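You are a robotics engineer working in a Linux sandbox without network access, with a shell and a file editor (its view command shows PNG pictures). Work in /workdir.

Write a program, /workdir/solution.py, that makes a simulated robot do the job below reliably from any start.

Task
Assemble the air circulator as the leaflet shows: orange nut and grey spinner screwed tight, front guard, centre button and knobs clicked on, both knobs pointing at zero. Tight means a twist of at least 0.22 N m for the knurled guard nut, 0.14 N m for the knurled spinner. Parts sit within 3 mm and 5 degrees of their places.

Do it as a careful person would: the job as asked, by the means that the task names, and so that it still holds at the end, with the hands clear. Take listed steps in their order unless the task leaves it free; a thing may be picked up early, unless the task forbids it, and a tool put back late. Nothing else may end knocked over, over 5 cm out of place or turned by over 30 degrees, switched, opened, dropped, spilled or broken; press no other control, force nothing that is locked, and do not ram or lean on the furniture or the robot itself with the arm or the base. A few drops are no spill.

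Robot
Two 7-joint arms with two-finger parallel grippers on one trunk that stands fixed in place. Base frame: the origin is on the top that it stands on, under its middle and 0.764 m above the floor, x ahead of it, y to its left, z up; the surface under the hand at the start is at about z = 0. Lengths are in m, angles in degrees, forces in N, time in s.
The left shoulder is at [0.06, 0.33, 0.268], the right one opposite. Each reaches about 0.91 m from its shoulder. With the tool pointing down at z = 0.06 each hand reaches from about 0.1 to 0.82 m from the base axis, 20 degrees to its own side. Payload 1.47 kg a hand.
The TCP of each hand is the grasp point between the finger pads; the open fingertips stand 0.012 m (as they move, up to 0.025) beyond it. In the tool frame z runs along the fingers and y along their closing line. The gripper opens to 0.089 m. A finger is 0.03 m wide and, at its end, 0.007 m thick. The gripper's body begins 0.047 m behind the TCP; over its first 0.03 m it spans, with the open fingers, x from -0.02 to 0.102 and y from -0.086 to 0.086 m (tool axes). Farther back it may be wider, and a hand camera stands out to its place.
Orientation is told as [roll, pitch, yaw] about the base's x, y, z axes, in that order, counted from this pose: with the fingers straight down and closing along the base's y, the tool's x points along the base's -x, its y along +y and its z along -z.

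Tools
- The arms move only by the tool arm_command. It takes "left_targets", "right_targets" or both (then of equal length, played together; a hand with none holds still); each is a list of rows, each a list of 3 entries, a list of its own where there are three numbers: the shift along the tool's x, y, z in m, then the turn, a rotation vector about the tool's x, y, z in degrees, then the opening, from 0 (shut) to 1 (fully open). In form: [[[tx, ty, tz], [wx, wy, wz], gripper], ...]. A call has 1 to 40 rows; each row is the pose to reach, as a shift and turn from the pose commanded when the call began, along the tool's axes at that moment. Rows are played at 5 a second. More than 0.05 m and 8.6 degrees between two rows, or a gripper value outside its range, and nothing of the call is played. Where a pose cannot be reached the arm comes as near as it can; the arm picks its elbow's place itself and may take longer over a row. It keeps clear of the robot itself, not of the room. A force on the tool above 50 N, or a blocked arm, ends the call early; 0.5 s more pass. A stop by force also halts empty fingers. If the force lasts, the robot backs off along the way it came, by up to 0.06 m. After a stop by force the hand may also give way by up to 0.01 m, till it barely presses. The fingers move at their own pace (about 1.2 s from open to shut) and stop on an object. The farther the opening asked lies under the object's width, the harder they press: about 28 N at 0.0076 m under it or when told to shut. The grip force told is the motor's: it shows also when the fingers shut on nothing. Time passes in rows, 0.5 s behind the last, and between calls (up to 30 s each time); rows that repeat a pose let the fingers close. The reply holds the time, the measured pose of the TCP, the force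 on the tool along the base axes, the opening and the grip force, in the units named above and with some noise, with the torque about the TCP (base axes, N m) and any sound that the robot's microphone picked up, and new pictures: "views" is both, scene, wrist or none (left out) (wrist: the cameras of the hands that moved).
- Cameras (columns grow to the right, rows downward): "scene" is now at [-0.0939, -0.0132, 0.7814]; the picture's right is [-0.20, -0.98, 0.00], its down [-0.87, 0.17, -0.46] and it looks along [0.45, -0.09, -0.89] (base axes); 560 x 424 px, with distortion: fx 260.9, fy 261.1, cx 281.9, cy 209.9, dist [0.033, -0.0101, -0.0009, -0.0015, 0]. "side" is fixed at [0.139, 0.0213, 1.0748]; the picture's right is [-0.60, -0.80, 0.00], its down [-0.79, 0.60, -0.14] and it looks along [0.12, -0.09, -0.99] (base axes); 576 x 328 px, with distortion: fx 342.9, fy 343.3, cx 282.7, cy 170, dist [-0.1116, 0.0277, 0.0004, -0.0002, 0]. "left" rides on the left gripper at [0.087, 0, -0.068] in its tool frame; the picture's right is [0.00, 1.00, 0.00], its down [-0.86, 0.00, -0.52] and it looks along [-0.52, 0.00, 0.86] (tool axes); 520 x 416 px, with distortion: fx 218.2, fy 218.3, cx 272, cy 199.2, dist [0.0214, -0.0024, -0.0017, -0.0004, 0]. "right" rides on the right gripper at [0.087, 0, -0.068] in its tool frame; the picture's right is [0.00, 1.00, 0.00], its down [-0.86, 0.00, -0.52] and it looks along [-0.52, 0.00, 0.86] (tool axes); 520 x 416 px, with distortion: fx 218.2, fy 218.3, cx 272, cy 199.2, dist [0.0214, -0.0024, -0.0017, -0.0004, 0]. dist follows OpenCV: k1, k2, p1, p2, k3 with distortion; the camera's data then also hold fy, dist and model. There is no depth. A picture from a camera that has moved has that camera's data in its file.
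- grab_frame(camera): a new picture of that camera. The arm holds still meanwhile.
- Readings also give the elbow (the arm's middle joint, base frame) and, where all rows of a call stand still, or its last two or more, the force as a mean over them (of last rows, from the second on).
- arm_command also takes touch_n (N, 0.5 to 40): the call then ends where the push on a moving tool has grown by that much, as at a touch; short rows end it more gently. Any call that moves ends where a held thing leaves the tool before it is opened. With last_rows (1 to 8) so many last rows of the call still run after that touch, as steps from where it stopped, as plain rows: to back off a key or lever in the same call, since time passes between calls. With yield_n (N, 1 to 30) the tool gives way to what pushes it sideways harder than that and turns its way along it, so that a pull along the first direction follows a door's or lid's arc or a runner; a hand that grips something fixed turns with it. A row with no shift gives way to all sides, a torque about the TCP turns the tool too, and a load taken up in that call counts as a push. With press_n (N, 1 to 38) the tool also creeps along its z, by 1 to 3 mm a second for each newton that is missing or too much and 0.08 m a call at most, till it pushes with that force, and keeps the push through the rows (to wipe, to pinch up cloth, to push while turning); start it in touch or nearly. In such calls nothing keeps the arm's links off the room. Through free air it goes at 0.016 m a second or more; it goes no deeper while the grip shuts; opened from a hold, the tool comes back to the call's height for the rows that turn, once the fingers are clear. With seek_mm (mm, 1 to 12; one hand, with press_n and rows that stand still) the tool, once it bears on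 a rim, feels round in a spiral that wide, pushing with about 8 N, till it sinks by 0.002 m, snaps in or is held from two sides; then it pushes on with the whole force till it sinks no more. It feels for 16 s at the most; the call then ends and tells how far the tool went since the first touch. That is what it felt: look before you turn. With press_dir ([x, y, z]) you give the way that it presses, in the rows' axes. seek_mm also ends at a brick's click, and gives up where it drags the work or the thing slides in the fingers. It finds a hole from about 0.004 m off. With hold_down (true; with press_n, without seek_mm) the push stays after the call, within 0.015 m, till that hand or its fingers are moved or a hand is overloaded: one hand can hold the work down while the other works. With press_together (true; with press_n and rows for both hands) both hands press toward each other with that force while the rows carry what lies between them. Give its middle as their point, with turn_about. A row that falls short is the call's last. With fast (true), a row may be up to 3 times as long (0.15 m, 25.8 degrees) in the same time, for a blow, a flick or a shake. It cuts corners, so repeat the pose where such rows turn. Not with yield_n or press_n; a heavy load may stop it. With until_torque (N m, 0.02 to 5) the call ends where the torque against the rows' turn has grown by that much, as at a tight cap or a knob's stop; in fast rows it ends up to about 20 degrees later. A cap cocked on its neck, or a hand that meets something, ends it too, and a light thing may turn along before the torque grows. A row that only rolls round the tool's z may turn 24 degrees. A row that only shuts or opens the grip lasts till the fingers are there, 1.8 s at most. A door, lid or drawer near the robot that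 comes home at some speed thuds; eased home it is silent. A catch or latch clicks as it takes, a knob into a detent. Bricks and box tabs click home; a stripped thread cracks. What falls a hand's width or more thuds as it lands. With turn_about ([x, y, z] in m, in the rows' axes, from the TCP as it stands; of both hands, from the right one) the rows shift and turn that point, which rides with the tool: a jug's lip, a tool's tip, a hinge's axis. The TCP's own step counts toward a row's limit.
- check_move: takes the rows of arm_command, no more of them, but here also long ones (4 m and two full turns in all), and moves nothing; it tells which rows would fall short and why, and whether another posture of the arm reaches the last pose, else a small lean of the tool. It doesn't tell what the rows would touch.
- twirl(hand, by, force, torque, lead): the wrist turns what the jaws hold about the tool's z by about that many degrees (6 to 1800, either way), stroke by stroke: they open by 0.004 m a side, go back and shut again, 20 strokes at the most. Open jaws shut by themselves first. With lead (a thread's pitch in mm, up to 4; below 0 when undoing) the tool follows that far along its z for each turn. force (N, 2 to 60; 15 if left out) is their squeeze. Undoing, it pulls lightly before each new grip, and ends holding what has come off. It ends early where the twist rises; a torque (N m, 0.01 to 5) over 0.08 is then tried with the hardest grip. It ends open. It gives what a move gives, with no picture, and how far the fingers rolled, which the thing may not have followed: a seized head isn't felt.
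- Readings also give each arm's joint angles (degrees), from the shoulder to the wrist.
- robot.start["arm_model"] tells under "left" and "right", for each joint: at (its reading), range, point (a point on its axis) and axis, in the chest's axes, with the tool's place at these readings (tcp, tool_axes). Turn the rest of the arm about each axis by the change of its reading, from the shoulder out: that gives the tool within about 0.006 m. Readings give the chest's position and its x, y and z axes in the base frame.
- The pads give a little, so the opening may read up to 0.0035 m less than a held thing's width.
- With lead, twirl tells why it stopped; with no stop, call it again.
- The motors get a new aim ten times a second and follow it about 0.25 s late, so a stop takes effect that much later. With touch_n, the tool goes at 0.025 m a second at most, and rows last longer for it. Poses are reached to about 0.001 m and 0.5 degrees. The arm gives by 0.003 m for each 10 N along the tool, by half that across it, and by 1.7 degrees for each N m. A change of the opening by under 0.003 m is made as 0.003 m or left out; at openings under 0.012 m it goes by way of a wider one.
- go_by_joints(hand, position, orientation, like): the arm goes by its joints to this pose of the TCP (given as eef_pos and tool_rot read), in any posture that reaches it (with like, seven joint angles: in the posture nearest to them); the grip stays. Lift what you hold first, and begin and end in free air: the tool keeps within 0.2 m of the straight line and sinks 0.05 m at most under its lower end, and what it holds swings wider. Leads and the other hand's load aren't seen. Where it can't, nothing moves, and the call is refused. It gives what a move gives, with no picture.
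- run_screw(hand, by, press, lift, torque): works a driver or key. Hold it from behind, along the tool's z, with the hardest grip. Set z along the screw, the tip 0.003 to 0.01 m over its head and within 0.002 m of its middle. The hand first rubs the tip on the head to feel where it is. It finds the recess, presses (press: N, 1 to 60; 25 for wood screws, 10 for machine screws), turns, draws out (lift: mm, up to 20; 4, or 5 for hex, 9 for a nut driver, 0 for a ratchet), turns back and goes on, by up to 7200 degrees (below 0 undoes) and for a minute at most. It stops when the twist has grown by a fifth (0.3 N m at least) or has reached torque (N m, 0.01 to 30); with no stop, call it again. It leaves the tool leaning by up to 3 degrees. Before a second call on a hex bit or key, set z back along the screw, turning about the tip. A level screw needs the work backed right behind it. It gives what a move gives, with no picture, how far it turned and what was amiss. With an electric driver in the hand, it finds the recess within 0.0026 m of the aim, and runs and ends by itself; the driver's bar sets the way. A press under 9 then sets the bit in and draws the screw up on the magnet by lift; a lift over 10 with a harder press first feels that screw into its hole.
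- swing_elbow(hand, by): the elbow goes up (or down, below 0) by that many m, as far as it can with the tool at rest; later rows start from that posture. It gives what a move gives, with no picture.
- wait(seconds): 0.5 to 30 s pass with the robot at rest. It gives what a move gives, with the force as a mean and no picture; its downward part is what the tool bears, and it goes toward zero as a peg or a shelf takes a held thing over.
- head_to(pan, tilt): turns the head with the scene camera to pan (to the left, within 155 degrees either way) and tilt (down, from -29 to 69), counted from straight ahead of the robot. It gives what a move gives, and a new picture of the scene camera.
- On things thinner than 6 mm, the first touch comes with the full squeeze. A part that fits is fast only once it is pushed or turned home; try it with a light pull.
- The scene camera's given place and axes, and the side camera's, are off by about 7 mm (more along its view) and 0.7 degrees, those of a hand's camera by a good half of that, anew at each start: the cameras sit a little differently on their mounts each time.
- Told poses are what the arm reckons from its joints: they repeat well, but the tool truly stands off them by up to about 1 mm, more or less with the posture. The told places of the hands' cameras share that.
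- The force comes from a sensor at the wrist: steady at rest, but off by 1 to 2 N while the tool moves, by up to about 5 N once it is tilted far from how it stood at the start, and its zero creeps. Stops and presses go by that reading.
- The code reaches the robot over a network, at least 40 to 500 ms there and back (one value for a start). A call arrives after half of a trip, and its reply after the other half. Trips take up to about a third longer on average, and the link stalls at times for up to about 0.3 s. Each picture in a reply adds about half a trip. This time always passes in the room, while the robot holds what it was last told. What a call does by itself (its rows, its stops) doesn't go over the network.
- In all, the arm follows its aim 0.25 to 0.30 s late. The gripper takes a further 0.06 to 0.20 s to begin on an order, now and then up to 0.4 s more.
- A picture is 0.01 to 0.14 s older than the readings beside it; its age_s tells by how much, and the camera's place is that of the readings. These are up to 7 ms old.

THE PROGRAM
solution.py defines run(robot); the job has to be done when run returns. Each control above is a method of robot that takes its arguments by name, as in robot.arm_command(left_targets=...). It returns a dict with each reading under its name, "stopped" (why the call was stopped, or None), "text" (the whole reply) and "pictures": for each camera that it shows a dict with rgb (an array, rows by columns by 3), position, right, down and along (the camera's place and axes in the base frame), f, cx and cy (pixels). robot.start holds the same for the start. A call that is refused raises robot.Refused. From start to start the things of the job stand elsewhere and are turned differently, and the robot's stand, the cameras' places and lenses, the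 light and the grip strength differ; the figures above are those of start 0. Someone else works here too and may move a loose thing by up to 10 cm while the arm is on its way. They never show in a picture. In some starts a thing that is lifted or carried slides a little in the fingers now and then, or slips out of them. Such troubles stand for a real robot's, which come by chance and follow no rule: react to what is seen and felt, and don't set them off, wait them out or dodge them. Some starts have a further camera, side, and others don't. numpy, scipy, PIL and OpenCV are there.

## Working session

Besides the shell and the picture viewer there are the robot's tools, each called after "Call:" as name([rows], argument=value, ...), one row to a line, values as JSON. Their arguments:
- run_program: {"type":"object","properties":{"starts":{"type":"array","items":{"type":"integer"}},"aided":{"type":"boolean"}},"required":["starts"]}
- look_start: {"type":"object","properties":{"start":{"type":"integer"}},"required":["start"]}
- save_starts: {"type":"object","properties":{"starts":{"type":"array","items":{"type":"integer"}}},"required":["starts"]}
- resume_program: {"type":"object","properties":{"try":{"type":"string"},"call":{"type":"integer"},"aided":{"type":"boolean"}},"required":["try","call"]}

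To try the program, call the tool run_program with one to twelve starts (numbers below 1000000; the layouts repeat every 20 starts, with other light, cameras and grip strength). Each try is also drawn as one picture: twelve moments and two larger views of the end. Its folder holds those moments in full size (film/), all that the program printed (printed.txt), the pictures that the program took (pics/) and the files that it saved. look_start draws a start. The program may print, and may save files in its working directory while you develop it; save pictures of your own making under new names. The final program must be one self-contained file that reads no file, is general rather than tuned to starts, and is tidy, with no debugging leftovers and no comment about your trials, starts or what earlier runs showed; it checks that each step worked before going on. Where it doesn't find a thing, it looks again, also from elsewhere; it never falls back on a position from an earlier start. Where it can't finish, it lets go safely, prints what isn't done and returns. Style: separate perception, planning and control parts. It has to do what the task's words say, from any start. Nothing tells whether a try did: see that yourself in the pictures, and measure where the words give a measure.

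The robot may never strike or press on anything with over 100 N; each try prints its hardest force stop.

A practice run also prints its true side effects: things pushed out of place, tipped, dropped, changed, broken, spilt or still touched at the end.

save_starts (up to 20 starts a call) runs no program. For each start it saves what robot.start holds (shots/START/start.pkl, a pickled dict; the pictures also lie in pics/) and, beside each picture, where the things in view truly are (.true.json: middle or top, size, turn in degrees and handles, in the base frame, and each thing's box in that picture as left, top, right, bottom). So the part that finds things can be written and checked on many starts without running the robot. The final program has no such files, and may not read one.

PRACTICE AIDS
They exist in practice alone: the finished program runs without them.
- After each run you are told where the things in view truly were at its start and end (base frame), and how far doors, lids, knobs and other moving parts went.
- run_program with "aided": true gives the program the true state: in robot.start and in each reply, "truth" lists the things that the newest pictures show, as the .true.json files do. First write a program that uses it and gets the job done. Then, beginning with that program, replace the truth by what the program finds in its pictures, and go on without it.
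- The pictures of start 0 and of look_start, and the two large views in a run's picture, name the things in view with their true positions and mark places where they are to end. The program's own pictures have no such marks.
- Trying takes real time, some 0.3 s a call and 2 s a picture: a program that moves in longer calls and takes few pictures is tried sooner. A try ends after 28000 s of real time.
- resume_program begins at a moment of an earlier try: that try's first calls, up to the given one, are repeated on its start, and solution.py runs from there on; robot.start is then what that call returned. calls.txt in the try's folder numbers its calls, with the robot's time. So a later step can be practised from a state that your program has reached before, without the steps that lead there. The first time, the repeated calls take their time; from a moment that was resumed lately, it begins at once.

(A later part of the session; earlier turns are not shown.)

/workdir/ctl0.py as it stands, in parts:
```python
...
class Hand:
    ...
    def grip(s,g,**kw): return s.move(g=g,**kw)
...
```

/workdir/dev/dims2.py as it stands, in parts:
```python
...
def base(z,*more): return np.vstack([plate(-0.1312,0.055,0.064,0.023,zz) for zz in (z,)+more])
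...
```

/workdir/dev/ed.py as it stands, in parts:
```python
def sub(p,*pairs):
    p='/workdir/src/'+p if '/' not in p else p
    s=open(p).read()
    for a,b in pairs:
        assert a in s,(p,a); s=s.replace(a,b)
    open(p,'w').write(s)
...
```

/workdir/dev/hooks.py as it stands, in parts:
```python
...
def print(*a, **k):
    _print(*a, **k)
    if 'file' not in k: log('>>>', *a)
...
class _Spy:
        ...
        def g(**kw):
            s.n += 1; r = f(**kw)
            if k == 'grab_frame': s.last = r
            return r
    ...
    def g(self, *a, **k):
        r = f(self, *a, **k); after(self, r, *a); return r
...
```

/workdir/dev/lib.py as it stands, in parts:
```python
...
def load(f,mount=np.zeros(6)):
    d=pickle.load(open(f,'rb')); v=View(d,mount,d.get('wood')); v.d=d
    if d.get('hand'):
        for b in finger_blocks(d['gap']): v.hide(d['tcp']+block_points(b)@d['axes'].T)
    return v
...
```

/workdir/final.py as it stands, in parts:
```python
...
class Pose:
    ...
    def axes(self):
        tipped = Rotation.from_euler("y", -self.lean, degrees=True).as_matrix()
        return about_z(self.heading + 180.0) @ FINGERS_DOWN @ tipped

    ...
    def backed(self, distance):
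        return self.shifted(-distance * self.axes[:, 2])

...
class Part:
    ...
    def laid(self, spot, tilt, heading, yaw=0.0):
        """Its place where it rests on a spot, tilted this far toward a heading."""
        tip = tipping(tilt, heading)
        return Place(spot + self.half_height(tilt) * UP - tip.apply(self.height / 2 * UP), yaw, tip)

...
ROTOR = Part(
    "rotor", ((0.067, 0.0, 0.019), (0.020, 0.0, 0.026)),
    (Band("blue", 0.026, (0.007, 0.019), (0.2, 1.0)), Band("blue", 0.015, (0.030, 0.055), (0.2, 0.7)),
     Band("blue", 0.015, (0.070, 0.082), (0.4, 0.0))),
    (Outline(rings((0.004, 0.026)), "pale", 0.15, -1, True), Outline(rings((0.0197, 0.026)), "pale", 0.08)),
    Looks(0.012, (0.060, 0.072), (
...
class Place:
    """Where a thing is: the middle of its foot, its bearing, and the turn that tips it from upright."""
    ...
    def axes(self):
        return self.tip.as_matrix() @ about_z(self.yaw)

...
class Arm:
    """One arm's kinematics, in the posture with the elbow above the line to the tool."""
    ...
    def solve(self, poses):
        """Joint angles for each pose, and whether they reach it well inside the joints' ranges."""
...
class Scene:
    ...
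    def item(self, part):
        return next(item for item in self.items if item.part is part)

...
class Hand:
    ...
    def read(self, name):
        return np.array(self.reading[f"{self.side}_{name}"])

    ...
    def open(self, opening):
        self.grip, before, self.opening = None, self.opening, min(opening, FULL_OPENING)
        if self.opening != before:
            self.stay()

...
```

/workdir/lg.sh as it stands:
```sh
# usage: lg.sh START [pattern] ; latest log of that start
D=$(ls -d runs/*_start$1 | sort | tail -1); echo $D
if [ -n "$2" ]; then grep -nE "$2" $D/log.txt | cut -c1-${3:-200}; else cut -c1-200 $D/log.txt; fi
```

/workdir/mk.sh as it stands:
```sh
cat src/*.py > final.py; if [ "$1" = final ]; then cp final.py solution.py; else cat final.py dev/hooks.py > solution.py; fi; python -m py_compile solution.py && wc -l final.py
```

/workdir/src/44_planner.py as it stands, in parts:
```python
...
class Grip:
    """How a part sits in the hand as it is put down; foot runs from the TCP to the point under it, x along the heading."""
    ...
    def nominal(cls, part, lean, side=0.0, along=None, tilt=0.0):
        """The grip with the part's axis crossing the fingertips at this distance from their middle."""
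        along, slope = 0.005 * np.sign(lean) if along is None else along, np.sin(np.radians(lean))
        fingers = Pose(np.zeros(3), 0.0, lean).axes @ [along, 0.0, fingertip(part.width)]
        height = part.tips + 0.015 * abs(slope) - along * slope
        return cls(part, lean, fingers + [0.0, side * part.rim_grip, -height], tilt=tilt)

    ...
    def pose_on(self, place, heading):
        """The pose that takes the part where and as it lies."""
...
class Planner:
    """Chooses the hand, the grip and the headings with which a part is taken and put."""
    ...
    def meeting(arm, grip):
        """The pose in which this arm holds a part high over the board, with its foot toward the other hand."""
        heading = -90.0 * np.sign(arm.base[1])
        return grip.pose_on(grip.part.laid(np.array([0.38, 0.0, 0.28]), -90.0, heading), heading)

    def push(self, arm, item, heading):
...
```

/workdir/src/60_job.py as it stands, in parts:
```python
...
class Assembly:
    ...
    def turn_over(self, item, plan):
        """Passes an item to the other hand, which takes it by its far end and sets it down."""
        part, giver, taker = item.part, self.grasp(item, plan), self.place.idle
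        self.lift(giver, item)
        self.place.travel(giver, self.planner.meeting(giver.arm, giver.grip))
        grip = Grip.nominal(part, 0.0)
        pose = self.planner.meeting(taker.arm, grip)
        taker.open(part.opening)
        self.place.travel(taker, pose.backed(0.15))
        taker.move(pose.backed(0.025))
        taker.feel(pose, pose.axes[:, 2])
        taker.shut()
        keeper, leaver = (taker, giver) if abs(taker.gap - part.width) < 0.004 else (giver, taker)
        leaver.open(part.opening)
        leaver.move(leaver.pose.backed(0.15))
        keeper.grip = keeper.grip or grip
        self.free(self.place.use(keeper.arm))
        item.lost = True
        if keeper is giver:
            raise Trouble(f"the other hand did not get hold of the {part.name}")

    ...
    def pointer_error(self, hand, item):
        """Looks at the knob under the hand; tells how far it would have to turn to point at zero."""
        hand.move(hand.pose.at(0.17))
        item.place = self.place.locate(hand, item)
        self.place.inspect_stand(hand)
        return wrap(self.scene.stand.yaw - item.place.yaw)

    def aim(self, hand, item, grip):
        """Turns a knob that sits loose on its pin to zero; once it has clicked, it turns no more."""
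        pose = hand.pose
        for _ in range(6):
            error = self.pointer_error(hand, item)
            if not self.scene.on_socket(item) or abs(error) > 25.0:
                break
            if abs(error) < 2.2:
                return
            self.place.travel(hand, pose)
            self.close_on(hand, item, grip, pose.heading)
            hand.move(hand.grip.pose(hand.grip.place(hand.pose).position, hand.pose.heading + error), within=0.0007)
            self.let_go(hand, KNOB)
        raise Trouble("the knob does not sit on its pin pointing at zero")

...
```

```bash
cd /workdir; sh lg.sh 152 | grep -E "turn_over|FOUND|>>>|PLAN|REFUSED|free" | cut -c1-190 | head -60
```

```text
        FOUND lost False astray False rotor [0.3186 0.2706 0.022 ] tilt 0 toward 0 q0.90 err [ 1.6 -2.4  0. ] true tilt 180
        PLAN rotor left lean 0.0 swing 0.0 tilt 0.0 open 0.060 pick 350 put 310 cost 0.0
1193.1 l rotor:turn_over.grasp arm_co1  [0.3193 0.27   0.2081] h-127.9 l-0.0 F[-0.1 -0.3 -0.3] Mz0.0 g0.0595 q3 -0
1198.5 l rotor:turn_over.grasp arm_co3  [0.3184 0.271  0.0876] h-9.8 l-0.0 F[ 0.  -0.2 -0.1] Mz0.01 g0.0595 q3 1
1202.9 l rotor:turn_over.grasp.close_on arm_co1  [0.3194 0.2696 0.0553] h-10.4 l-0.3 F[ 0.3 -0.2  4.8] Mz0.01 g0.04 q3 1
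1204.0 l rotor:turn_over.lift arm_co1  [0.3186 0.2701 0.0646] h-9.8 l-0.3 F[-0.2 -0.5 -1.4] Mz0.0 g0.04 q3 1
1204.9 l rotor:turn_over.travel.travel arm_co1  [0.3181 0.2702 0.0702] h-9.8 l-0.3 F[ 0.  -0.5 -0.6] Mz0.01 g0.04 q3 1
1205.8 l rotor:turn_over.travel.travel go_by_  [0.3283 0.2573 0.0711] h-15.7 l-0.3 F[-0.3 -0.3 -0.8] Mz0.01 g0.04 q3 1
1206.7 l rotor:turn_over.travel.travel arm_co1  [0.3279 0.2575 0.0997] h-15.7 l-0.3 F[ 0.1 -0.5 -0.6] Mz0.01 g0.04 q3 1
1207.7 l rotor:turn_over.travel.travel go_by_  [0.3369 0.2436 0.1007] h-21.3 l-0.3 F[-0.2 -0.1 -0.4] Mz0.02 g0.04 q3 1
1209.2 l rotor:turn_over.travel.travel arm_co4  [0.3369 0.2434 0.2352] h-21.3 l-0.3 F[-0.2 -0.5 -0.5] Mz0.0 g0.04 q3 1
1210.4 l rotor:turn_over.travel.travel go_by_  [0.3726 0.1566 0.2348] h-53.0 l-0.4 F[-0.3 -0.1 -0.8] Mz0.01 g0.04 q3 1
1212.5 l rotor:turn_over.travel.travel go_by_  [0.3819 0.0542 0.2358] h-84.2 l0.3 F[-0.2 -0.4 -0.7] Mz0.01 g0.04 q3 -0
1213.7 l rotor:turn_over.travel.travel arm_co3  [0.3806 0.0554 0.3482] h-84.3 l0.1 F[-0.3 -0.1 -1.3] Mz0.01 g0.04 q3 0
1214.6 l rotor:turn_over.travel.travel go_by_  [0.3795 0.034  0.3484] h-90.1 l-0.0 F[-0.3 -0.2 -0.8] Mz0.01 g0.04 q3 1
1216.7 l rotor:turn_over.travel.travel go_by_  [0.3797 0.033  0.3491] h-90.1 l-22.5 F[-0.3 -0.5 -0.7] Mz0.03 g0.04 q3 0
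1218.2 l rotor:turn_over.travel.travel go_by_  [0.3798 0.0334 0.3487] h-89.8 l-45.2 F[-0.1 -0.5 -0.9] Mz0.05 g0.04 q3 -0
1219.6 l rotor:turn_over.travel.travel go_by_  [0.3801 0.0334 0.3483] h-90.0 l-67.9 F[-0.1 -0.2 -0.7] Mz0.05 g0.04 q3 -0
1220.8 l rotor:turn_over.travel.travel go_by_  [0.3799 0.0332 0.3483] h-90.2 l-90.4 F[-0.1 -0.3 -0.6] Mz0.05 g0.04 q3 -1
1223.5 r rotor:turn_over arm_co1  [ 0.1224 -0.6845  0.4197] h-79.9 l-0.0 F[ 0.4 -0.4 -0.1] Mz-0.01 g0.0601 q3 -3
1225.4 r rotor:turn_over.travel.travel go_by_  [ 0.244  -0.6372  0.4081] h-45.9 l0.1 F[ 0.6 -0.4 -0.2] Mz-0.02 g0.0601 q3 2
1226.7 r rotor:turn_over.travel.travel go_by_  [ 0.3413 -0.5495  0.3967] h-12.0 l0.3 F[ 0.4 -0.6  0. ] Mz-0.01 g0.0601 q3 0
1228.8 r rotor:turn_over.travel.travel go_by_  [ 0.4004 -0.4341  0.3848] h22.0 l0.1 F[ 0.5 -0.4 -0.3] Mz-0.01 g0.0601 q3 -0
1230.9 r rotor:turn_over.travel.travel go_by_  [ 0.4139 -0.3063  0.3735] h56.0 l0.2 F[ 0.4 -0.4 -0.3] Mz-0.01 g0.0601 q3 0
1232.1 r rotor:turn_over.travel.travel go_by_  [ 0.3799 -0.1812  0.3624] h90.1 l-0.0 F[ 0.5 -0.6  0. ] Mz-0.01 g0.0601 q3 0
1234.2 r rotor:turn_over.travel.travel go_by_  [ 0.3797 -0.1812  0.3619] h90.0 l-22.4 F[-0.6 -0.8 -0.3] Mz-0.06 g0.0601 q3 0
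1235.5 r rotor:turn_over.travel.travel go_by_  [ 0.38   -0.1809  0.3623] h90.2 l-44.8 F[-1.2 -1.1 -0.4] Mz-0.17 g0.0601 q3 -1
1236.7 r rotor:turn_over.travel.travel go_by_  [ 0.3802 -0.1809  0.3618] h90.1 l-67.6 F[-1.6 -0.9 -0.3] Mz-0.25 g0.0601 q3 -2
1237.8 r rotor:turn_over.travel.travel go_by_  [ 0.38   -0.1811  0.3625] h90.0 l-90.0 F[-1.3 -1.3  0.5] Mz-0.26 g0.0601 q3 -1
1238.6 r rotor:turn_over.travel.travel arm_co1  [ 0.3801 -0.1804  0.3464] h90.0 l-90.1 F[-1.4 -0.9  0. ] Mz-0.24 g0.0601 q3 -2
1240.3 r rotor:turn_over arm_co5  [ 0.3797 -0.0557  0.3466] h90.1 l-90.0 F[-1.6 -0.9 -0.3] Mz-0.28 g0.0601 q3 12
1243.4 r rotor:turn_over.feel arm_co12  [ 0.3801 -0.0312  0.3466] h89.9 l-90.0 F[-1.3 -1.1 -0.1] Mz-0.24 g0.0601 q3 14
1245.3 r rotor:turn_over arm_co1  [ 0.3792 -0.0311  0.3472] h90.1 l-90.0 F[-4.7 -1.   0.5] Mz-0.49 g0.04 q3 14
1246.6 l rotor:turn_over arm_co1  [0.3803 0.0329 0.3484] h-89.9 l-90.3 F[ 0.  -0.9 -0.2] Mz0.06 g0.0601 q3 -1
1248.5 l rotor:turn_over arm_co6  [0.3801 0.1835 0.3477] h-89.8 l-90.2 F[ 0.1 -1.1  0.2] Mz0.05 g0.0601 q3 -18
1275.4 r rotor:free.put_down.feel arm_co9  [0.3863 0.232  0.0559] h60.0 l-0.1 F[ 0.2 -0.2  0.5] Mz-0.01 g0.04 q3 1 stopped in row 8 (right hand): the force on the tool changed by as much as 
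1276.7 r rotor:free.put_down.let_go arm_co1  [0.3862 0.2319 0.0558] h60.0 l-0.1 F[ 0.3 -0.3  0.3] Mz0.0 g0.0561 q3 1
1277.9 r rotor:free.put_down.let_go arm_co3  [0.3864 0.2318 0.096 ] h60.0 l-0.1 F[ 0.2 -0.6 -0.3] Mz-0.02 g0.0561 q3 2
>>> Mishap: the right hand cannot get to where it is needed.
        FOUND lost False astray False rotor [0.386  0.2324 0.022 ] tilt 0 toward 0 q0.93 err [-2.   5.4  0. ] true tilt 0
        PLAN rotor left lean 0.0 swing 0.0 tilt 0.0 open 0.060 pick 330 put 310 cost 0.0
>>> Mishap: far enough.
>>> Not done: the spinner is not mounted; the front guard is not mounted; the centre button is not mounted.
```

```bash
cd /workdir; sh lg.sh 152 | grep -B12 -A3 "cannot get to" | cut -c1-190
```

```text
1266.7 r rotor:put_down.travel.travel go_by_  [ 0.3839 -0.0134  0.3471] h87.8 l-0.3 F[ 0.5 -0.5 -0.1] Mz-0.01 g0.04 q3 1
1268.2 r rotor:put_down.travel.travel arm_co4  [ 0.383  -0.0132  0.2178] h87.9 l-0.4 F[-0.5 -0.2  0.7] Mz0.0 g0.04 q3 2
1269.5 r rotor:put_down.travel.travel go_by_  [0.3981 0.1053 0.2178] h74.0 l-0.2 F[ 0.  -0.7  0.1] Mz-0.02 g0.04 q3 -0
1271.0 r rotor:put_down.travel.travel go_by_  [0.386  0.2322 0.2183] h59.9 l0.0 F[ 0.5 -0.5  0. ] Mz-0.02 g0.04 q3 0
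1273.2 r rotor:put_down.travel.travel arm_co7  [0.3859 0.2316 0.0673] h60.0 l0.1 F[ 0.2 -0.3  0.1] Mz-0.01 g0.04 q3 1
1275.4 r rotor:free.put_down.feel arm_co9  [0.3863 0.232  0.0559] h60.0 l-0.1 F[ 0.2 -0.2  0.5] Mz-0.01 g0.04 q3 1 stopped in row 8 (right hand): the force on the tool changed by as much as 
1276.7 r rotor:free.put_down.let_go arm_co1  [0.3862 0.2319 0.0558] h60.0 l-0.1 F[ 0.3 -0.3  0.3] Mz0.0 g0.0561 q3 1
1277.9 r rotor:free.put_down.let_go arm_co3  [0.3864 0.2318 0.096 ] h60.0 l-0.1 F[ 0.2 -0.6 -0.3] Mz-0.02 g0.0561 q3 2
        STATE 729
1280.0 r rotor:park.travel.travel arm_co6  [0.3855 0.231  0.3269] h60.0 l-0.2 F[ 0.1 -0.5 -0.3] Mz-0.01 g0.0561 q3 3 right hand out of reach, approached as far as the arm can: row 6 (row 6: 
1280.8 r rotor:park.travel.travel arm_co1  [0.3856 0.2299 0.3282] h60.0 l-0.1 F[ 0.5 -0.1 -0.2] Mz-0.01 g0.0561 q3 3 right hand out of reach, approached as far as the arm can: row 1 (row 1: 
1281.7 r rotor:park.travel.travel arm_co1  [0.3854 0.2299 0.3297] h60.0 l-0.2 F[0.5 0.  0.5] Mz-0.01 g0.0561 q3 3 right hand out of reach, approached as far as the arm can: row 1 (row 1: the
>>> Mishap: the right hand cannot get to where it is needed.
        STATE 732
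1283.0 r rotor:park.travel.travel go_by_  [0.4832 0.1254 0.3386] h47.4 l-0.3 F[ 0.2 -0.5  0.2] Mz-0.02 g0.0561 q3 -1
1284.2 r rotor:park.travel.travel go_by_  [0.5513 0.0057 0.3464] h34.4 l-0.2 F[ 0.2 -0.7 -0.1] Mz-0.01 g0.0561 q3 -0
```

Call:
resume_program(try="060_start153", call=331, aided=true)

```text
start 153: the program ran to its end; ended at 1667 s after 391 calls; force stops 0; side effects: none; picture: runs/063_start153/film.png
truly, at the start (base frame, m): fan motor stand middle [0.362, -0.196, 0.082], turned -93.0 degrees; rear fan guard middle [0.408, 0.082, 0.032], turned -90.0 degrees; fan rotor middle [0.252, -0.031, 0.022], turned -90.0 degrees; knurled guard nut middle [0.343, -0.309, 0.015], turned 95.0 degrees; knurled spinner middle [0.256, -0.317, 0.019], turned -90.0 degrees; front fan guard middle [0.405, -0.463, 0.038], turned -90.0 degrees; centre button middle [0.25, -0.392, 0.017], turned -90.0 degrees; fan control knob middle [0.254, 0.098, 0.018], turned -90.0 degrees; fan control knob middle [0.25, -0.482, 0.018], turned -90.0 degrees; rubber mallet middle [0.36, -0.7, 0.029], turned 6.0 degrees; air circulator leaflet middle [0.63, -0.145, 0.133], turned -91.0 degrees; air circulator kit board middle [0.342, -0.193, 0.005], turned -90.0 degrees; right tool box catch middle [0.338, -0.877, 0.132], turned to 0.0 degrees (shut 0.0, open 100.0); spray bottle trigger middle [0.667, -0.766, 0.225], turned to -0.0 degrees (shut 0.0, open 20.0); tape measure middle [0.62, -0.425, 0.033], turned -60.0 degrees
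truly, at the end (base frame, m): fan motor stand middle [0.36, -0.196, 0.082], turned -94.0 degrees; rear fan guard middle [0.398, -0.198, 0.122], turned -139.0 degrees; fan rotor middle [0.252, -0.032, 0.022], turned -90.0 degrees; knurled guard nut middle [0.399, -0.198, 0.108], turned 54.0 degrees; knurled spinner middle [0.311, -0.351, 0.019], turned -141.0 degrees; front fan guard middle [0.405, -0.463, 0.038], turned -90.0 degrees; centre button middle [0.25, -0.392, 0.017], turned -90.0 degrees; fan control knob middle [0.294, -0.16, 0.046], turned -94.0 degrees; fan control knob middle [0.29, -0.222, 0.046], turned -93.0 degrees; white side panel middle [0.414, 0.762, 0.116], turned -80.0 degrees
truly, parts that move: right tool box catch turns from 0 (shut) to 100 (open) degrees: 0 at the start, 0 to 0 on the way, 0 at the end; spray bottle trigger turns from 0 (shut) to 20 (open) degrees: -0 at the start, -0 to -0 on the way, -0 at the end; left tool box catch turns from 0 (shut) to 100 (open) degrees: 0 at the start, 0 to 0 on the way, 0 at the end; tool box lid turns from 0 (shut) to 105 (open) degrees: -0 at the start, -0 to -0 on the way, -0 at the end
Mishap: the guard nut is not where it was.
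Mishap: the guard nut does not get tight.
Mishap: the guard nut has moved.
Mishap: far enough.
Not done: the rotor is not mounted; the spinner is not mounted; the front guard is not mounted; the centre button is not mounted.
cpu 88 real 1371 calls 330 looks 61
```

```bash
cd /workdir; sh lg.sh 153 | grep -E "FOUND|>>>|PLAN|REFUSED|RELOC" | cut -c1-190 | head -60
```

```text
        FOUND lost False astray False guard nut [ 0.3804 -0.3022  0.015 ] tilt 0 toward 0 q0.80 err [ 0.4  0.8 -0. ] true tilt 180
        RELOC guard nut (np.float64(0.5), 'right lean -13.0 swing 0.0 tilt 0.0 open 0.072 pick 80 put 40 cost 3.7', array([ 0.2492, -0.4928,  0.009 ]))
>>> Mishap: the guard nut is not where it was.
        FOUND lost False astray True guard nut [ 0.3805 -0.302   0.015 ] tilt 0 toward 0 q0.81 err [ 0.5  1.  -0. ] true tilt 180
        RELOC guard nut (np.float64(0.5), 'right lean -19.0 swing 0.0 tilt 0.0 open 0.072 pick 80 put 230 cost 3.7', array([ 0.2492, -0.4928,  0.009 ]))
        FOUND lost False astray False guard nut [ 0.2501 -0.4911  0.015 ] tilt 0 toward 0 q0.85 err [1.1 0.9 0. ] true tilt 180
        PLAN guard nut right lean 0.0 swing 0.0 tilt 0.0 open 0.072 pick 330 put 20 cost 0.4
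>>> Mishap: the guard nut does not get tight.
        FOUND lost False astray True guard nut [ 0.4015 -0.1975  0.1084] tilt 177 toward -59 q0.92 err [0.5 0.5 0.4] true tilt 180
        RELOC guard nut (np.float64(4.1), 'right lean -57.0 swing 90.0 tilt 90.0 open 0.072 pick 330 put 310 cost 4.1', array([0.3792, 0.0272, 0.009 ]))
        FOUND lost False astray True guard nut [0.3847 0.0326 0.035 ] tilt 94 toward -51 q0.82 err [ 0.7  1.6 -0. ] true tilt 90
        RELOC guard nut (np.float64(15.0), 'left lean 0.0 swing 0.0 tilt 90.0 open 0.072 pick 310 put 320 cost 15.0', array([0.2992, 0.1072, 0.009 ]))
        FOUND lost False astray True guard nut [0.2974 0.1045 0.035 ] tilt 94 toward -41 q0.78 err [-1.6  1.5 -0. ] true tilt 90
        RELOC guard nut (np.float64(0.5), 'left lean -35.0 swing 68.0 tilt 22.0 open 0.072 pick 320 put 0 cost 0.2', array([0.2892, 0.1072, 0.009 ]))
        FOUND lost False astray False guard nut [0.2867 0.1064 0.015 ] tilt 0 toward 0 q0.98 err [-1.3  1.4 -0. ] true tilt 0
        PLAN guard nut right lean 0.0 swing 0.0 tilt 0.0 open 0.072 pick 40 put 50 cost 0.5
>>> Mishap: the guard nut has moved.
        PLAN guard nut right lean 0.0 swing 0.0 tilt 0.0 open 0.072 pick 50 put 50 cost 0.6
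>>> Mishap: far enough.
>>> Not done: the rotor is not mounted; the spinner is not mounted; the front guard is not mounted; the centre button is not mounted.
```

```bash
cd /workdir; python - <<'EOF'
exec(open('dev/ed.py').read())
sub('src/44_planner.py',
("""        heading = -90.0 * np.sign(arm.base[1])
        return grip.pose_on(grip.part.laid(np.array([0.38, 0.0, 0.28]), -90.0, heading), heading)
""","""        side = np.sign(arm.base[1])
        place = grip.part.laid(np.array([0.38, 0.0, 0.28]), 4.0 * side - 90.0, -90.0 * side)
        return grip.pose_on(place, -90.0 * side)
"""))
sub('src/60_job.py',
("""        keeper.grip = keeper.grip or grip
""","""        keeper.grip, item.place = keeper.grip or grip, Place(keeper.position)
"""))
EOF
sh mk.sh; python - <<'EOF'
exec(open('dev/lib.py').read())
st=pickle.load(open('shots/0/start.pkl','rb'))
for s in ('left','right'):
    a=Arm(st,s); g=Grip.nominal(ROTOR,0.0); p=Planner.meeting(a,g); print(p, p.axes[:,2], (p.position+p.axes[:,2]*(-g.foot[2]-0.013))*1e3, a.solve([p,p.backed(0.15)])[1])
EOF
```

```text
2209 final.py
Pose(position=array([0.38, 0.03, 0.35]), heading=np.float64(-90.0), lean=-86.0) [-0.   -1.   -0.07] [380.    -0.   347.74] [ True  True]
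Pose(position=array([ 0.38, -0.03,  0.35]), heading=np.float64(90.0), lean=-94.0) [0.   1.   0.07] [380.     0.   347.74] [ True  True]
```

Call:
resume_program(try="060_start154", call=430, aided=true)

```text
start 154: the program ran to its end; ended at 777 s after 107 calls; force stops 0; side effects: none; picture: runs/064_start154/film.png
truly, at the start (base frame, m): fan motor stand middle [0.271, -0.03, 0.082], turned -90.0 degrees; rear fan guard middle [0.36, 0.245, 0.032], turned -90.0 degrees; fan rotor middle [0.204, 0.132, 0.022], turned -90.0 degrees; knurled guard nut middle [0.32, -0.142, 0.015], turned -166.0 degrees; knurled spinner middle [0.21, -0.155, 0.019], turned -90.0 degrees; front fan guard middle [0.36, -0.3, 0.038], turned -90.0 degrees; centre button middle [0.205, -0.23, 0.017], turned -90.0 degrees; fan control knob middle [0.205, 0.26, 0.018], turned -90.0 degrees; fan control knob middle [0.205, -0.32, 0.018], turned -90.0 degrees; rubber mallet middle [0.31, -0.5, 0.029], turned 6.0 degrees; air circulator kit board middle [0.295, -0.03, 0.005], turned -90.0 degrees; tape measure middle [0.57, -0.225, 0.033], turned -60.0 degrees; air circulator leaflet middle [0.59, 0.053, 0.133], turned -91.0 degrees; right tool box catch middle [0.288, -0.677, 0.132], turned to 0.0 degrees (shut 0.0, open 100.0)
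truly, at the end (base frame, m): fan motor stand middle [0.271, -0.03, 0.082], turned -90.0 degrees; rear fan guard middle [0.31, -0.03, 0.122], turned -52.0 degrees; fan rotor middle [0.204, 0.132, 0.022], turned -90.0 degrees; knurled guard nut middle [0.271, -0.19, 0.015], turned -106.0 degrees; knurled spinner middle [0.418, -0.17, 0.019], turned -20.0 degrees; front fan guard middle [0.36, -0.3, 0.038], turned -90.0 degrees; centre button middle [0.205, -0.23, 0.017], turned -90.0 degrees; fan control knob middle [0.203, 0.001, 0.046], turned -90.0 degrees; fan control knob middle [0.203, -0.061, 0.046], turned -91.0 degrees; right tool box catch middle [0.288, -0.677, 0.132], turned to 0.0 degrees (shut 0.0, open 100.0); tool box lid middle [0.4, -0.787, 0.166], turned to -0.0 degrees (shut 0.0, open 105.0); yellow t-shirt middle [0.026, -0.677, 0.011], its own corners (two of the hem, then the upper outer ends) [[0.136, -0.65, 0.013], [0.135, -0.725, 0.008], [0.056, -0.744, 0.009], [0.055, -0.614, 0.011]], the middle of its top edge [0.138, -0.673, 0.009], 29% lying open; white side panel middle [0.402, 0.707, 0.107], turned -77.0 degrees; clear screwdriver middle [0.233, 0.754, 0.006], turned -87.0 degrees
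truly, parts that move: right tool box catch turns from 0 (shut) to 100 (open) degrees: 0 at the start, 0 to 0 on the way, 0 at the end; left tool box catch turns from 0 (shut) to 100 (open) degrees: 0 at the start, 0 to 0 on the way, 0 at the end; tool box lid turns from 0 (shut) to 105 (open) degrees: -0 at the start, -0 to -0 on the way, -0 at the end
Mishap: far enough.
Not done: the guard nut is not mounted; the rotor is not mounted; the spinner is not mounted; the front guard is not mounted; the centre button is not mounted.
cpu 44 real 178 calls 88 looks 19
```

Call:
resume_program(try="060_start160", call=519, aided=true)

```text
start 160: the program ran to its end; ended at 1788 s after 345 calls; force stops 0; side effects: none; picture: runs/065_start160/film.png
truly, at the start (base frame, m): fan motor stand middle [0.272, -0.107, 0.082], turned -90.0 degrees; rear fan guard middle [0.361, 0.167, 0.032], turned -90.0 degrees; fan rotor middle [0.205, 0.054, 0.022], turned -90.0 degrees; knurled guard nut middle [0.305, -0.233, 0.015], turned -90.0 degrees; knurled spinner middle [0.21, -0.232, 0.019], turned -90.0 degrees; front fan guard middle [0.359, -0.378, 0.038], turned -90.0 degrees; centre button middle [0.205, -0.307, 0.017], turned -90.0 degrees; fan control knob middle [0.206, 0.183, 0.018], turned -90.0 degrees; fan control knob middle [0.204, -0.397, 0.018], turned -90.0 degrees; air circulator leaflet middle [0.593, -0.02, 0.133], turned -91.0 degrees; air circulator kit board middle [0.295, -0.108, 0.005], turned -90.0 degrees; rubber mallet middle [0.31, -0.6, 0.029], turned 6.0 degrees; tape measure middle [0.57, -0.325, 0.033], turned -60.0 degrees; right tool box catch middle [0.288, -0.777, 0.132], turned to 0.0 degrees (shut 0.0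, open 100.0); left tool box catch middle [0.512, -0.777, 0.132], turned to 0.0 degrees (shut 0.0, open 100.0)
truly, at the end (base frame, m): fan motor stand middle [0.272, -0.108, 0.082], turned -90.0 degrees; rear fan guard middle [0.311, -0.109, 0.122], turned -179.0 degrees; fan rotor middle [0.306, -0.109, 0.131], turned -133.0 degrees; knurled guard nut middle [0.311, -0.108, 0.108], turned -146.0 degrees; knurled spinner middle [0.311, -0.108, 0.154], turned -51.0 degrees; front fan guard middle [0.359, -0.378, 0.038], turned -90.0 degrees; centre button middle [0.204, -0.307, 0.017], turned -90.0 degrees; fan control knob middle [0.204, -0.077, 0.046], turned -90.0 degrees; fan control knob middle [0.204, -0.139, 0.046], turned -91.0 degrees; right tool box catch middle [0.288, -0.777, 0.132], turned to 0.0 degrees (shut 0.0, open 100.0); tool box lid middle [0.4, -0.887, 0.166], turned to -0.0 degrees (shut 0.0, open 105.0); yellow t-shirt middle [0.027, -0.777, 0.011], its own corners (two of the hem, then the upper outer ends) [[0.136, -0.75, 0.013], [0.135, -0.825, 0.008], [0.056, -0.844, 0.009], [0.056, -0.714, 0.011]], the middle of its top edge [0.138, -0.773, 0.009], 29% lying open; white side panel middle [0.401, 0.607, 0.107], turned -77.0 degrees; clear screwdriver middle [0.233, 0.654, 0.006], turned -87.0 degrees; white side panel middle [0.364, 0.862, 0.116], turned -80.0 degrees
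truly, parts that move: right tool box catch turns from 0 (shut) to 100 (open) degrees: 0 at the start, 0 to 0 on the way, 0 at the end; left tool box catch turns from 0 (shut) to 100 (open) degrees: 0 at the start, 0 to 0 on the way, 0 at the end; tool box lid turns from 0 (shut) to 105 (open) degrees: -0 at the start, -0 to -0 on the way, -0 at the end
Moving the rotor to get at the spinner.
Mishap: far enough.
Not done: the front guard is not mounted; the centre button is not mounted.
cpu 100 real 780 calls 292 looks 53
```

Call:
resume_program(try="060_start156", call=926, aided=true)

```text
start 156: the program ran to its end; ended at 2028 s after 55 calls; force stops 0; side effects: none; picture: runs/066_start156/film.png
truly, at the start (base frame, m): fan motor stand middle [0.272, -0.23, 0.082], turned -90.0 degrees; rear fan guard middle [0.36, 0.045, 0.032], turned -90.0 degrees; fan rotor middle [0.204, -0.068, 0.022], turned -90.0 degrees; knurled guard nut middle [0.305, -0.355, 0.015], turned -90.0 degrees; knurled spinner middle [0.21, -0.355, 0.019], turned -90.0 degrees; front fan guard middle [0.36, -0.5, 0.038], turned -90.0 degrees; centre button middle [0.205, -0.43, 0.017], turned -90.0 degrees; fan control knob middle [0.205, 0.06, 0.018], turned -90.0 degrees; fan control knob middle [0.205, -0.52, 0.018], turned -90.0 degrees; air circulator leaflet middle [0.58, -0.133, 0.133], turned -90.0 degrees; right tool box catch middle [0.288, -0.877, 0.132], turned to 0.0 degrees (shut 0.0, open 100.0); yellow t-shirt middle [0.027, -0.877, 0.011], its own corners (two of the hem, then the upper outer ends) [[0.136, -0.85, 0.013], [0.135, -0.925, 0.008], [0.056, -0.944, 0.009], [0.056, -0.814, 0.011]], the middle of its top edge [0.138,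 -0.873, 0.009], 29% lying open; blue cloth middle [0.45, 0.245, 0.012], its own corners [[0.405, 0.294, 0.003], [0.4, 0.284, 0.009], [0.385, 0.274, 0.009], [0.402, 0.292, 0.021]], 29% lying open; teal cloth middle [0.585, 0.239, 0.021], its own corners [[0.615, 0.256, 0.003], [0.65, 0.176, 0.013], [0.544, 0.12, 0.005], [0.551, 0.337, 0.007]], 30% lying open; air circulator kit board middle [0.295, -0.23, 0.005], turned -90.0 degrees; rubber mallet middle [0.31, -0.7, 0.029], turned 6.0 degrees
truly, at the end (base frame, m): fan motor stand middle [0.269, -0.231, 0.082], turned -91.0 degrees; rear fan guard middle [0.307, -0.231, 0.122], turned -103.0 degrees; fan rotor middle [0.303, -0.231, 0.131], turned -151.0 degrees; knurled guard nut middle [0.307, -0.231, 0.108], turned -107.0 degrees; knurled spinner middle [0.307, -0.231, 0.154], turned -100.0 degrees; front fan guard middle [0.307, -0.231, 0.167], turned -33.0 degrees; centre button middle [0.204, -0.43, 0.017], turned -90.0 degrees; fan control knob middle [0.201, -0.198, 0.046], turned -87.0 degrees; fan control knob middle [0.2, -0.26, 0.046], turned -90.0 degrees; right tool box catch middle [0.288, -0.877, 0.132], turned to 0.0 degrees (shut 0.0, open 100.0); white side panel middle [0.364, 0.762, 0.116], turned -80.0 degrees
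truly, parts that move: right tool box catch turns from 0 (shut) to 100 (open) degrees: 0 at the start, 0 to 0 on the way, 0 at the end; tool box lid turns from 0 (shut) to 105 (open) degrees: -0 at the start, -0 to -0 on the way, -0 at the end; spray bottle trigger turns from 0 (shut) to 20 (open) degrees: -0 at the start, -0 to -0 on the way, -0 at the end; left tool box catch turns from 0 (shut) to 100 (open) degrees: 0 at the start, 0 to 0 on the way, 0 at the end
Mishap: far enough.
Not done: the centre button is not mounted.
cpu 26 real 128 calls 45 looks 10
```

```bash
cd /workdir; for s in 154 160 156; do sh lg.sh $s | grep -E "runs|FOUND|>>>|PLAN|REFUSED|RELOC" | sed -E 's/ +/ /g; s/np.float64//; s/array//' | cut -c1-150 | head -30; done
```

```text
runs/064_start154
 FOUND lost False astray True rear guard [ 0.3259 -0.0159 0.1318] tilt 25 toward 43 q0.84 err [-0.1 0.1 0.8] true tilt 27
 RELOC rear guard ((0.1), 'left lean 0.0 swing 0.0 tilt 0.0 open 0.030 pick 230 put 40 cost 0.3', ([0.3575, 0.2375, 0.009 ]))
 FOUND lost False astray False rear guard [0.3579 0.2378 0.032 ] tilt 0 toward 0 q0.97 err [0.9 0.8 0. ] true tilt 0
 PLAN guard nut right lean 0.0 swing 0.0 tilt 0.0 open 0.072 pick 120 put 50 cost 1.1
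 PLAN rotor left lean 0.0 swing 0.0 tilt 0.0 open 0.060 pick 340 put 300 cost 0.0
 PLAN spinner right lean 0.0 swing 0.0 tilt 0.0 open 0.055 pick 170 put 50 cost 1.4
 PLAN front guard right lean 0.0 swing 0.0 tilt 0.0 open 0.064 pick 10 put 50 cost 0.0
 PLAN centre button right lean 19.0 swing 0.0 tilt 0.0 open 0.060 pick 20 put 50 cost 1.9
 PLAN rear guard left lean 0.0 swing 0.0 tilt 0.0 open 0.030 pick 40 put 320 cost 0.1
>>> Mishap: far enough.
>>> Not done: the guard nut is not mounted; the rotor is not mounted; the spinner is not mounted; the front guard is not mounted; the centre button is
runs/065_start160
 FOUND lost False astray True spinner [ 0.3324 -0.1483 0.1123] tilt 175 toward -95 q0.79 err [-0.6 -2.3 0.3] true tilt 180
 RELOC spinner None
>>> Moving the rotor to get at the spinner.
 RELOC rotor ((0.0), 'right lean 0.0 swing 0.0 tilt 0.0 open 0.060 pick 40 put 50 cost 0.0', ([0.3615, 0.0754, 0.009 ]))
 FOUND lost False astray False rotor [0.3637 0.0756 0.022 ] tilt 0 toward 0 q0.93 err [ 5.7 1.6 -0. ] true tilt 0
 FOUND lost False astray True spinner [ 0.3312 -0.1485 0.1128] tilt 171 toward -117 q0.80 err [-1.8 -2.5 0.8] true tilt 180
 RELOC spinner ((16.9), 'right lean 0.0 swing 0.0 tilt 180.0 open 0.055 pick 120 put 70 cost 16.9', ([0.1742, 0.0114, 0.009 ]))
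 FOUND lost False astray True spinner [0.1663 0.0148 0.019 ] tilt 180 toward 0 q0.75 err [-0.7 -1.2 -0. ] true tilt 180
 RELOC spinner ((10.5), 'right lean -57.0 swing 90.0 tilt 90.0 open 0.055 pick 70 put 20 cost 10.5', ([0.3567, 0.199 , 0.009 ]))
 FOUND lost False astray True spinner [0.3567 0.1978 0.0241] tilt 86 toward 21 q0.65 err [ 1.7 -0.2 0.1] true tilt 85
 RELOC spinner ((0.1), 'left lean 33.0 swing -68.0 tilt -22.0 open 0.055 pick 230 put 230 cost 6.3', ([0.3467, 0.1992, 0.009 ]))
 FOUND lost False astray False spinner [0.3416 0.1976 0.019 ] tilt 0 toward 0 q0.98 err [ 1.6 -0.4 -0. ] true tilt 0
 PLAN rotor left lean 0.0 swing 0.0 tilt 0.0 open 0.060 pick 320 put 300 cost 0.0
 PLAN spinner left lean 0.0 swing 0.0 tilt 0.0 open 0.055 pick 330 put 300 cost 0.1
>>> Mishap: far enough.
>>> Not done: the front guard is not mounted; the centre button is not mounted.
runs/066_start156
 FOUND lost False astray False front guard [ 0.3076 -0.2319 0.168 ] tilt 0 toward 0 q0.00 err [-0.4 -0.9 0. ] true tilt 0
 PLAN front guard right lean 0.0 swing 0.0 tilt 0.0 open 0.064 pick 20 put 20 cost 0.0
>>> Mishap: far enough.
>>> Not done: the centre button is not mounted.
```

```bash
cd /workdir; cat dev/t_kpush.py; python dev/t_kpush.py 060 | tail -30; sh mk.sh final; python -m pyflakes solution.py 2>&1 | head; awk 'length>125' solution.py | wc -l
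```

```text
import re,glob,sys,numpy as np
for f in sorted(sum([glob.glob(f'runs/{r}_start*/log.txt') for r in sys.argv[1:]],[])):
    L=open(f).read().split('\n'); i=0
    idx=[k for k,l in enumerate(L) if 'knob:' in l and 'bear_on' in l]
    for k in idx:
        def yaws(rng):
            a=b=None
            for j in rng:
                if j>=len(L): break
                m=re.match(r'\s+(locate|stand) .*yaw (-?[\d.]+)',L[j])
                if m and m[1]=='locate' and a is None: a=float(m[2])
                if m and m[1]=='stand' and b is None: b=float(m[2])
                if a is not None and b is not None: return a,b
            return np.nan,np.nan
        a0,b0=yaws(range(k,0,-1)); a1,b1=yaws(range(k,k+40))
        rows=[]
        for j in range(k-1,k+9):
            m=re.search(r'\[ *(-?[\d.]+) +(-?[\d.]+) +(-?[\d.]+) *\] h(-?[\d.]+) l(-?[\d.]+) F\[(.*?)\] Mz(\S+)',L[j])
            if m and (j<=k or 'press' in L[j]): rows.append([float(m[n]) for n in (1,2,3,4,5)]+[float(m[6].split()[2])])
        r=np.array(rows); w=lambda a:(a+180)%360-180
        print(f[5:17],f'pre {w(a0-b0):5.1f} post {w(a1-b1):5.1f} d {w(a1-b1-a0+b0):5.1f} lean {r[0,4]:3.0f} dh {w(r[-1,3]-r[0,3]):4.1f} dxy {((r[-1,:2]-r[0,:2])*1e3).round(1)} F0 {r[1,5]:.0f} Fmax {r[:,5].max():.0f}')
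060_start152 pre  -1.6 post  -1.9 d  -0.3 lean  13 dh -0.6 dxy [0.7 4.8] F0 8 Fmax 24
060_start152 pre  -1.7 post  -0.8 d   0.9 lean  13 dh  0.6 dxy [-1.  -2.8] F0 7 Fmax 19
060_start153 pre   0.2 post   0.2 d   0.0 lean  13 dh -0.1 dxy [-3.3 -2.7] F0 7 Fmax 22
060_start153 pre   1.3 post   0.9 d  -0.4 lean  13 dh  0.1 dxy [-3.5 -0.5] F0 9 Fmax 22
060_start154 pre   0.9 post   0.0 d  -0.9 lean  13 dh -0.5 dxy [-2.5 -4.6] F0 7 Fmax 24
060_start154 pre  -0.4 post  -0.2 d   0.2 lean  13 dh -0.2 dxy [-3.  -5.9] F0 8 Fmax 18
060_start155 pre  -1.6 post  -2.0 d  -0.4 lean  13 dh  0.0 dxy [-4.2 -1.8] F0 8 Fmax 24
060_start155 pre  -0.2 post  -0.4 d  -0.2 lean  13 dh -0.1 dxy [-3.7 -1.5] F0 10 Fmax 23
060_start156 pre   1.9 post   5.8 d   3.9 lean  13 dh  0.5 dxy [-1.9 -3.7] F0 8 Fmax 31
060_start156 pre   0.6 post   1.5 d   0.9 lean  19 dh  1.1 dxy [-3.8 -3.8] F0 11 Fmax 31
060_start157 pre  -1.8 post  -0.9 d   0.9 lean  13 dh -0.5 dxy [-3.6 -4.2] F0 10 Fmax 22
060_start157 pre   1.1 post  -0.2 d  -1.3 lean  13 dh -0.6 dxy [-1.8 -1.9] F0 7 Fmax 16
060_start158 pre  -1.7 post  -1.5 d   0.2 lean  13 dh  0.2 dxy [-1.  -2.1] F0 9 Fmax 16
060_start158 pre  -0.1 post   0.2 d   0.3 lean  13 dh  1.0 dxy [-1.9 -5.2] F0 7 Fmax 30
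060_start160 pre   1.1 post   0.8 d  -0.3 lean  13 dh -0.2 dxy [-0.2  4.6] F0 7 Fmax 24
060_start160 pre  -0.1 post  -0.6 d  -0.5 lean  13 dh  0.0 dxy [-5.3 -3. ] F0 10 Fmax 31
060_start161 pre  -1.1 post   0.0 d   1.1 lean  13 dh  0.4 dxy [ 0.4 -5. ] F0 7 Fmax 22
060_start161 pre  -1.0 post  -0.6 d   0.4 lean  13 dh  0.0 dxy [-3.6 -5.9] F0 7 Fmax 30
060_start162 pre   0.2 post  -0.3 d  -0.5 lean  13 dh -0.3 dxy [-0.7  3.5] F0 11 Fmax 24
060_start162 pre   0.2 post   0.1 d  -0.1 lean  13 dh -0.2 dxy [-2.6 -7.5] F0 5 Fmax 30
060_start163 pre   0.7 post   0.6 d  -0.1 lean  13 dh -0.1 dxy [-2.5 -2.4] F0 5 Fmax 24
060_start163 pre  -0.8 post   0.4 d   1.2 lean  13 dh  0.5 dxy [-7.2  2.3] F0 9 Fmax 30
2209 final.py
python3.13: No module named pyflakes
4
```

```bash
cd /workdir; python - <<'EOF'
exec(open('dev/ed.py').read())
sub('src/60_job.py',
("""        for _ in range(6):
            error = self.pointer_error(hand, item)
""","""        for tolerance in np.linspace(1.4, 2.4, 6):
            error = self.pointer_error(hand, item)
"""),("if abs(error) < 2.2:","if abs(error) < tolerance:"))
EOF
sh mk.sh final; awk 'length>120{print FILENAME":"FNR": "length}' src/*.py | tr '\n' ' '; echo; python - <<'EOF'
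import ast,re,collections
s=open('/workdir/solution.py').read(); t=ast.parse(s)
names=[n.name for n in ast.walk(t) if isinstance(n,(ast.FunctionDef,ast.ClassDef))]+[x.id for n in t.body if isinstance(n,ast.Assign) for x in ast.walk(n) if isinstance(x,ast.Name) and isinstance(x.ctx,ast.Store)]+[a.asname or a.name for n in t.body if isinstance(n,(ast.Import,ast.ImportFrom)) for a in n.names]
print([n for n in names if len(re.findall(r'\b'+n+r'\b',s))<2])
for f in ast.walk(t):
    if isinstance(f,ast.FunctionDef):
        st={x.id for x in ast.walk(f) if isinstance(x,ast.Name) and isinstance(x.ctx,ast.Store)}|{a.arg for a in f.args.args}
        ld={x.id for x in ast.walk(f) if isinstance(x,ast.Name) and isinstance(x.ctx,ast.Load)}
        u=st-ld-{'_','self','cls'}
        if u: print(f.name,u)
EOF
awk 'length>120' solution.py; cat src/32_fit.py
```

```text
2209 final.py
src/34_stray.py:78: 123 src/42_scene.py:27: 121 src/42_scene.py:150: 129 src/44_planner.py:5: 123 src/44_planner.py:140: 123 src/44_planner.py:147: 123 src/44_planner.py:231: 121 src/44_planner.py:234: 127 src/44_planner.py:263: 122 src/44_planner.py:324: 121 src/50_hand.py:151: 129 src/52_workplace.py:19: 125 src/52_workplace.py:36: 121 src/52_workplace.py:129: 121 src/52_workplace.py:153: 123 src/52_workplace.py:163: 126 src/52_workplace.py:166: 122 src/52_workplace.py:191: 124 src/60_job.py:169: 123 
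[]
    heights = np.choose(upward.astype(int), [part.radius, part.looks.middle, part.height - part.looks.middle], mode="wrap")
        return [Solid(around(middle, 0.0), np.linalg.norm((hull - middle)[:, :2], axis=1).max(), -1.0, hull[:, 2].max())]
            np.linalg.norm(other.middle(at) - middle) < (other.radius + part.radius / 2 if other.small and part.small else 0.012)
    """How a part sits in the hand as it is put down; foot runs from the TCP to the point under it, x along the heading."""
        usable = np.flatnonzero(self.reachable(arm, poses + above, solids if steep else ()).reshape(-1, len(poses)).all(0))
            room = clearance([poses[k] for k in usable], points, [solid for solid in solids if solid.top > lowest], shifts)
        """For each heading toward which a part is put down with this tilt, what speaks against its next quarter turn."""
            poses = [grip.pose_on(grip.part.laid(spot, grip.tilt + grip.swing, heading), heading) for heading in self.HEADINGS]
        """For an item that lies awkwardly: how awkwardly it would lie at a better spot, a plan and that spot; or None."""
        """The lowest height of the TCP, from this one up, at which it passes through these poses clear of everything."""
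        """Goes down onto something at this pose and at once a little farther, since a light thing wanders under a bare touch."""
        return hand_points(max(hand.opening, hand.gap), hand.grip), self.scene.solids(self.scene.held if hand.grip else None)
            height = 0.32 if self.scene.stand is None else self.planner.transit_height(poses, *self.outfit(hand), lowest)
        for spot in ((0.05, 0.19, 0.0), (0.0, 0.27, 60.0), (0.0, 0.10, -60.0), (-0.04, 0.25, -70.0), (0.08, 0.08, 50.0)):
                   if np.linalg.norm(part.middle(place) - point) < 0.012 + 0.6 * part.radius and scene.admits(item, place)]
                      key=lambda place: level_distance(place.position, item.place.position) - 2.0 * scene.credit(item, place))
        """Places at which close views show a lost item, with those views: near its last place, at the stand, anywhere."""
            ends_alike = part in (NUT, ROTOR) or shift < 0.015 and max(abs(last.tilt - 90.0), abs(place.tilt - 90.0)) < 20.0
        """Brings a hand to an item, follows it by eye where it lies in plain view, and closes on it; returns that hand."""


def contour(view, outline, place, count=60):
    """Points of the thing that lie on this outline in the picture, and their outward normals."""
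    pixels = view.project(place.to_base(outline.points))
    hull = cv2.convexHull(pixels.astype(np.float32), returnPoints=False)[:, 0]
    loop = np.append(hull, hull[0])
    run = np.append(0.0, np.cumsum(np.linalg.norm(np.diff(pixels[loop], axis=0), axis=1)))
    count = int(np.clip(run[-1] / 2.5, 12, 2 * count))
    stops = np.linspace(0.0, run[-1], count, endpoint=False)
    points = np.stack([np.interp(stops, run, axis) for axis in outline.points[loop].T], 1)
    pixels = view.project(place.to_base(points))
    along = np.roll(pixels, -1, 0) - np.roll(pixels, 1, 0)
    normals = along[:, ::-1] * (1, -1) / np.maximum(np.linalg.norm(along, axis=1, keepdims=True), 1e-9)
    return points, pixels, normals * np.sign(np.sum(normals * (pixels - pixels.mean(0))))


def trace(view, outline, place, reach):
    """Finds the edge near each point of an outline: the points, pixels, normals and the count looked at."""
    points, pixels, normals = contour(view, outline, place)
    offsets = np.arange(-reach - 2.0, reach + 2.01, 0.25)
    lines = pixels[:, None] + offsets[:, None] * normals[:, None]
    seen = view.sample(view.clear, lines).min(1) > 0.99
    if outline.cover is not None:
        cover = cv2.convexHull(view.project(place.to_base(outline.cover)).astype(np.float32))
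        seen &= [cv2.pointPolygonTest(cover, pixel.tolist(), True) < -3.0 for pixel in pixels]
    profiles = outline.sense * view.sample(view.map(outline.channel), lines)
    fall = -4.0 * ndimage.gaussian_filter1d(profiles, 2.0, axis=1, order=1, mode="nearest")
    peaks = (fall > np.roll(fall, 1, 1)) & (fall >= np.roll(fall, -1, 1)) & (np.abs(offsets) <= reach)
    merit = np.where(peaks, fall, 0.0) * (1.0 - 0.5 * (offsets / reach) ** 2).clip(0.0)
    best = merit.argmax(1).clip(1, len(offsets) - 2)
    before, peak, after = (fall[np.arange(len(best)), best + k] for k in (-1, 0, 1))
    shift = offsets[best] + 0.125 * (before - after) / np.minimum(before - 2 * peak + after, -1e-9)
    found = seen & (merit.max(1) > 0.0) & (peak > outline.contrast)
    return points[found], (pixels + shift[:, None] * normals)[found], normals[found], int(seen.sum())


def misses(view, place, edges):
    points, pixels, normals, _ = edges
    return np.sum(normals * (view.project(place.to_base(points)) - pixels), 1)


def pull_in(view, outlines, place, radius):
    """Shifts a place, by up to radius, to where the outlines lie best on edges of the picture."""
    step = max(view.pixel_size(place.position), radius / 70)
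    ticks = np.arange(-radius, radius + step / 2, step)
    shifts = np.stack(np.meshgrid(ticks, ticks, [0.0]), -1).reshape(-1, 3)
    score = np.zeros(len(shifts))
    for outline in outlines:
        points, _, normals = contour(view, outline, place, 24)
        pixels = view.project(place.to_base(points) + shifts[:, None])
        image = view.map(outline.channel)
        fall = outline.sense * (view.sample(image, pixels - 1.2 * normals) - view.sample(image, pixels + 1.2 * normals))
        score += np.mean(np.tanh(fall / (6 * outline.contrast)) * view.sample(view.clear, pixels), 1)
    return replace(place, position=place.position + shifts[score.argmax()])


def fit(views, outlines, place, height=1e-5, yaw=1e-3, mount=None):
    """Refines a place to the edges in these views; height and yaw say how far these may be off.

    With a mount, the camera's place on the hand is refined too, and that array is changed.
    """
    free = np.hstack([0.02, 0.02, height, yaw, [] if mount is None else [0.004] * 3 + [0.007] * 3])
    state = np.zeros(len(free))

    def apply(state):
        if mount is not None:
            mount[:] = state[4:] * free[4:]
            for view in views:
                view.remount(mount)
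        return Place(place.position + state[:3] * free[:3], place.yaw + state[3] * free[3])

    def errors(state):
        moved = apply(state)
        return np.concatenate([misses(view, moved, edges) for view, edges in traced] + [0.5 * state])

    if mount is not None:
        state[4:] = mount / free[4:]
    for reach in (3.0, 2.0, 1.5) if mount is None else (9.0, 6.0, 3.0, 2.0, 1.5):
        moved = apply(state)
        traced = [(view, trace(view, outline, moved, reach)) for view in views for outline in outlines]
        state = least_squares(errors, state, loss="cauchy", f_scale=0.3 * reach, max_nfev=12).x
    tolerance = max(0.8, 0.0006 / views[0].pixel_size(place.position))
    hits = np.sum(np.abs(errors(state)[:-len(state)]) < tolerance)
    looked = sum(edges[3] for _, edges in traced)
    return replace(apply(state), quality=float(hits / max(looked, 20)))


def recognise(view, part, area, count=1, height=1e-5):
    """Places in an area where both the colours and the outlines of this part show."""
    found = []
    for guess in search([view], part, area, count + 2, least=0.65):
        if part is STAND:
            guess = replace(guess, yaw=stand_bearing([view], guess.position))
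        place = fit([view], part.outlines, pull_in(view, part.outlines, guess, 0.008),
                    height=height, yaw=3.0 if part is STAND else 1e-3)
        if place.quality > 0.5:
            found.append(replace(place, quality=place.quality * guess.quality))
    return sorted(found, key=lambda place: -place.quality)[:count]
```

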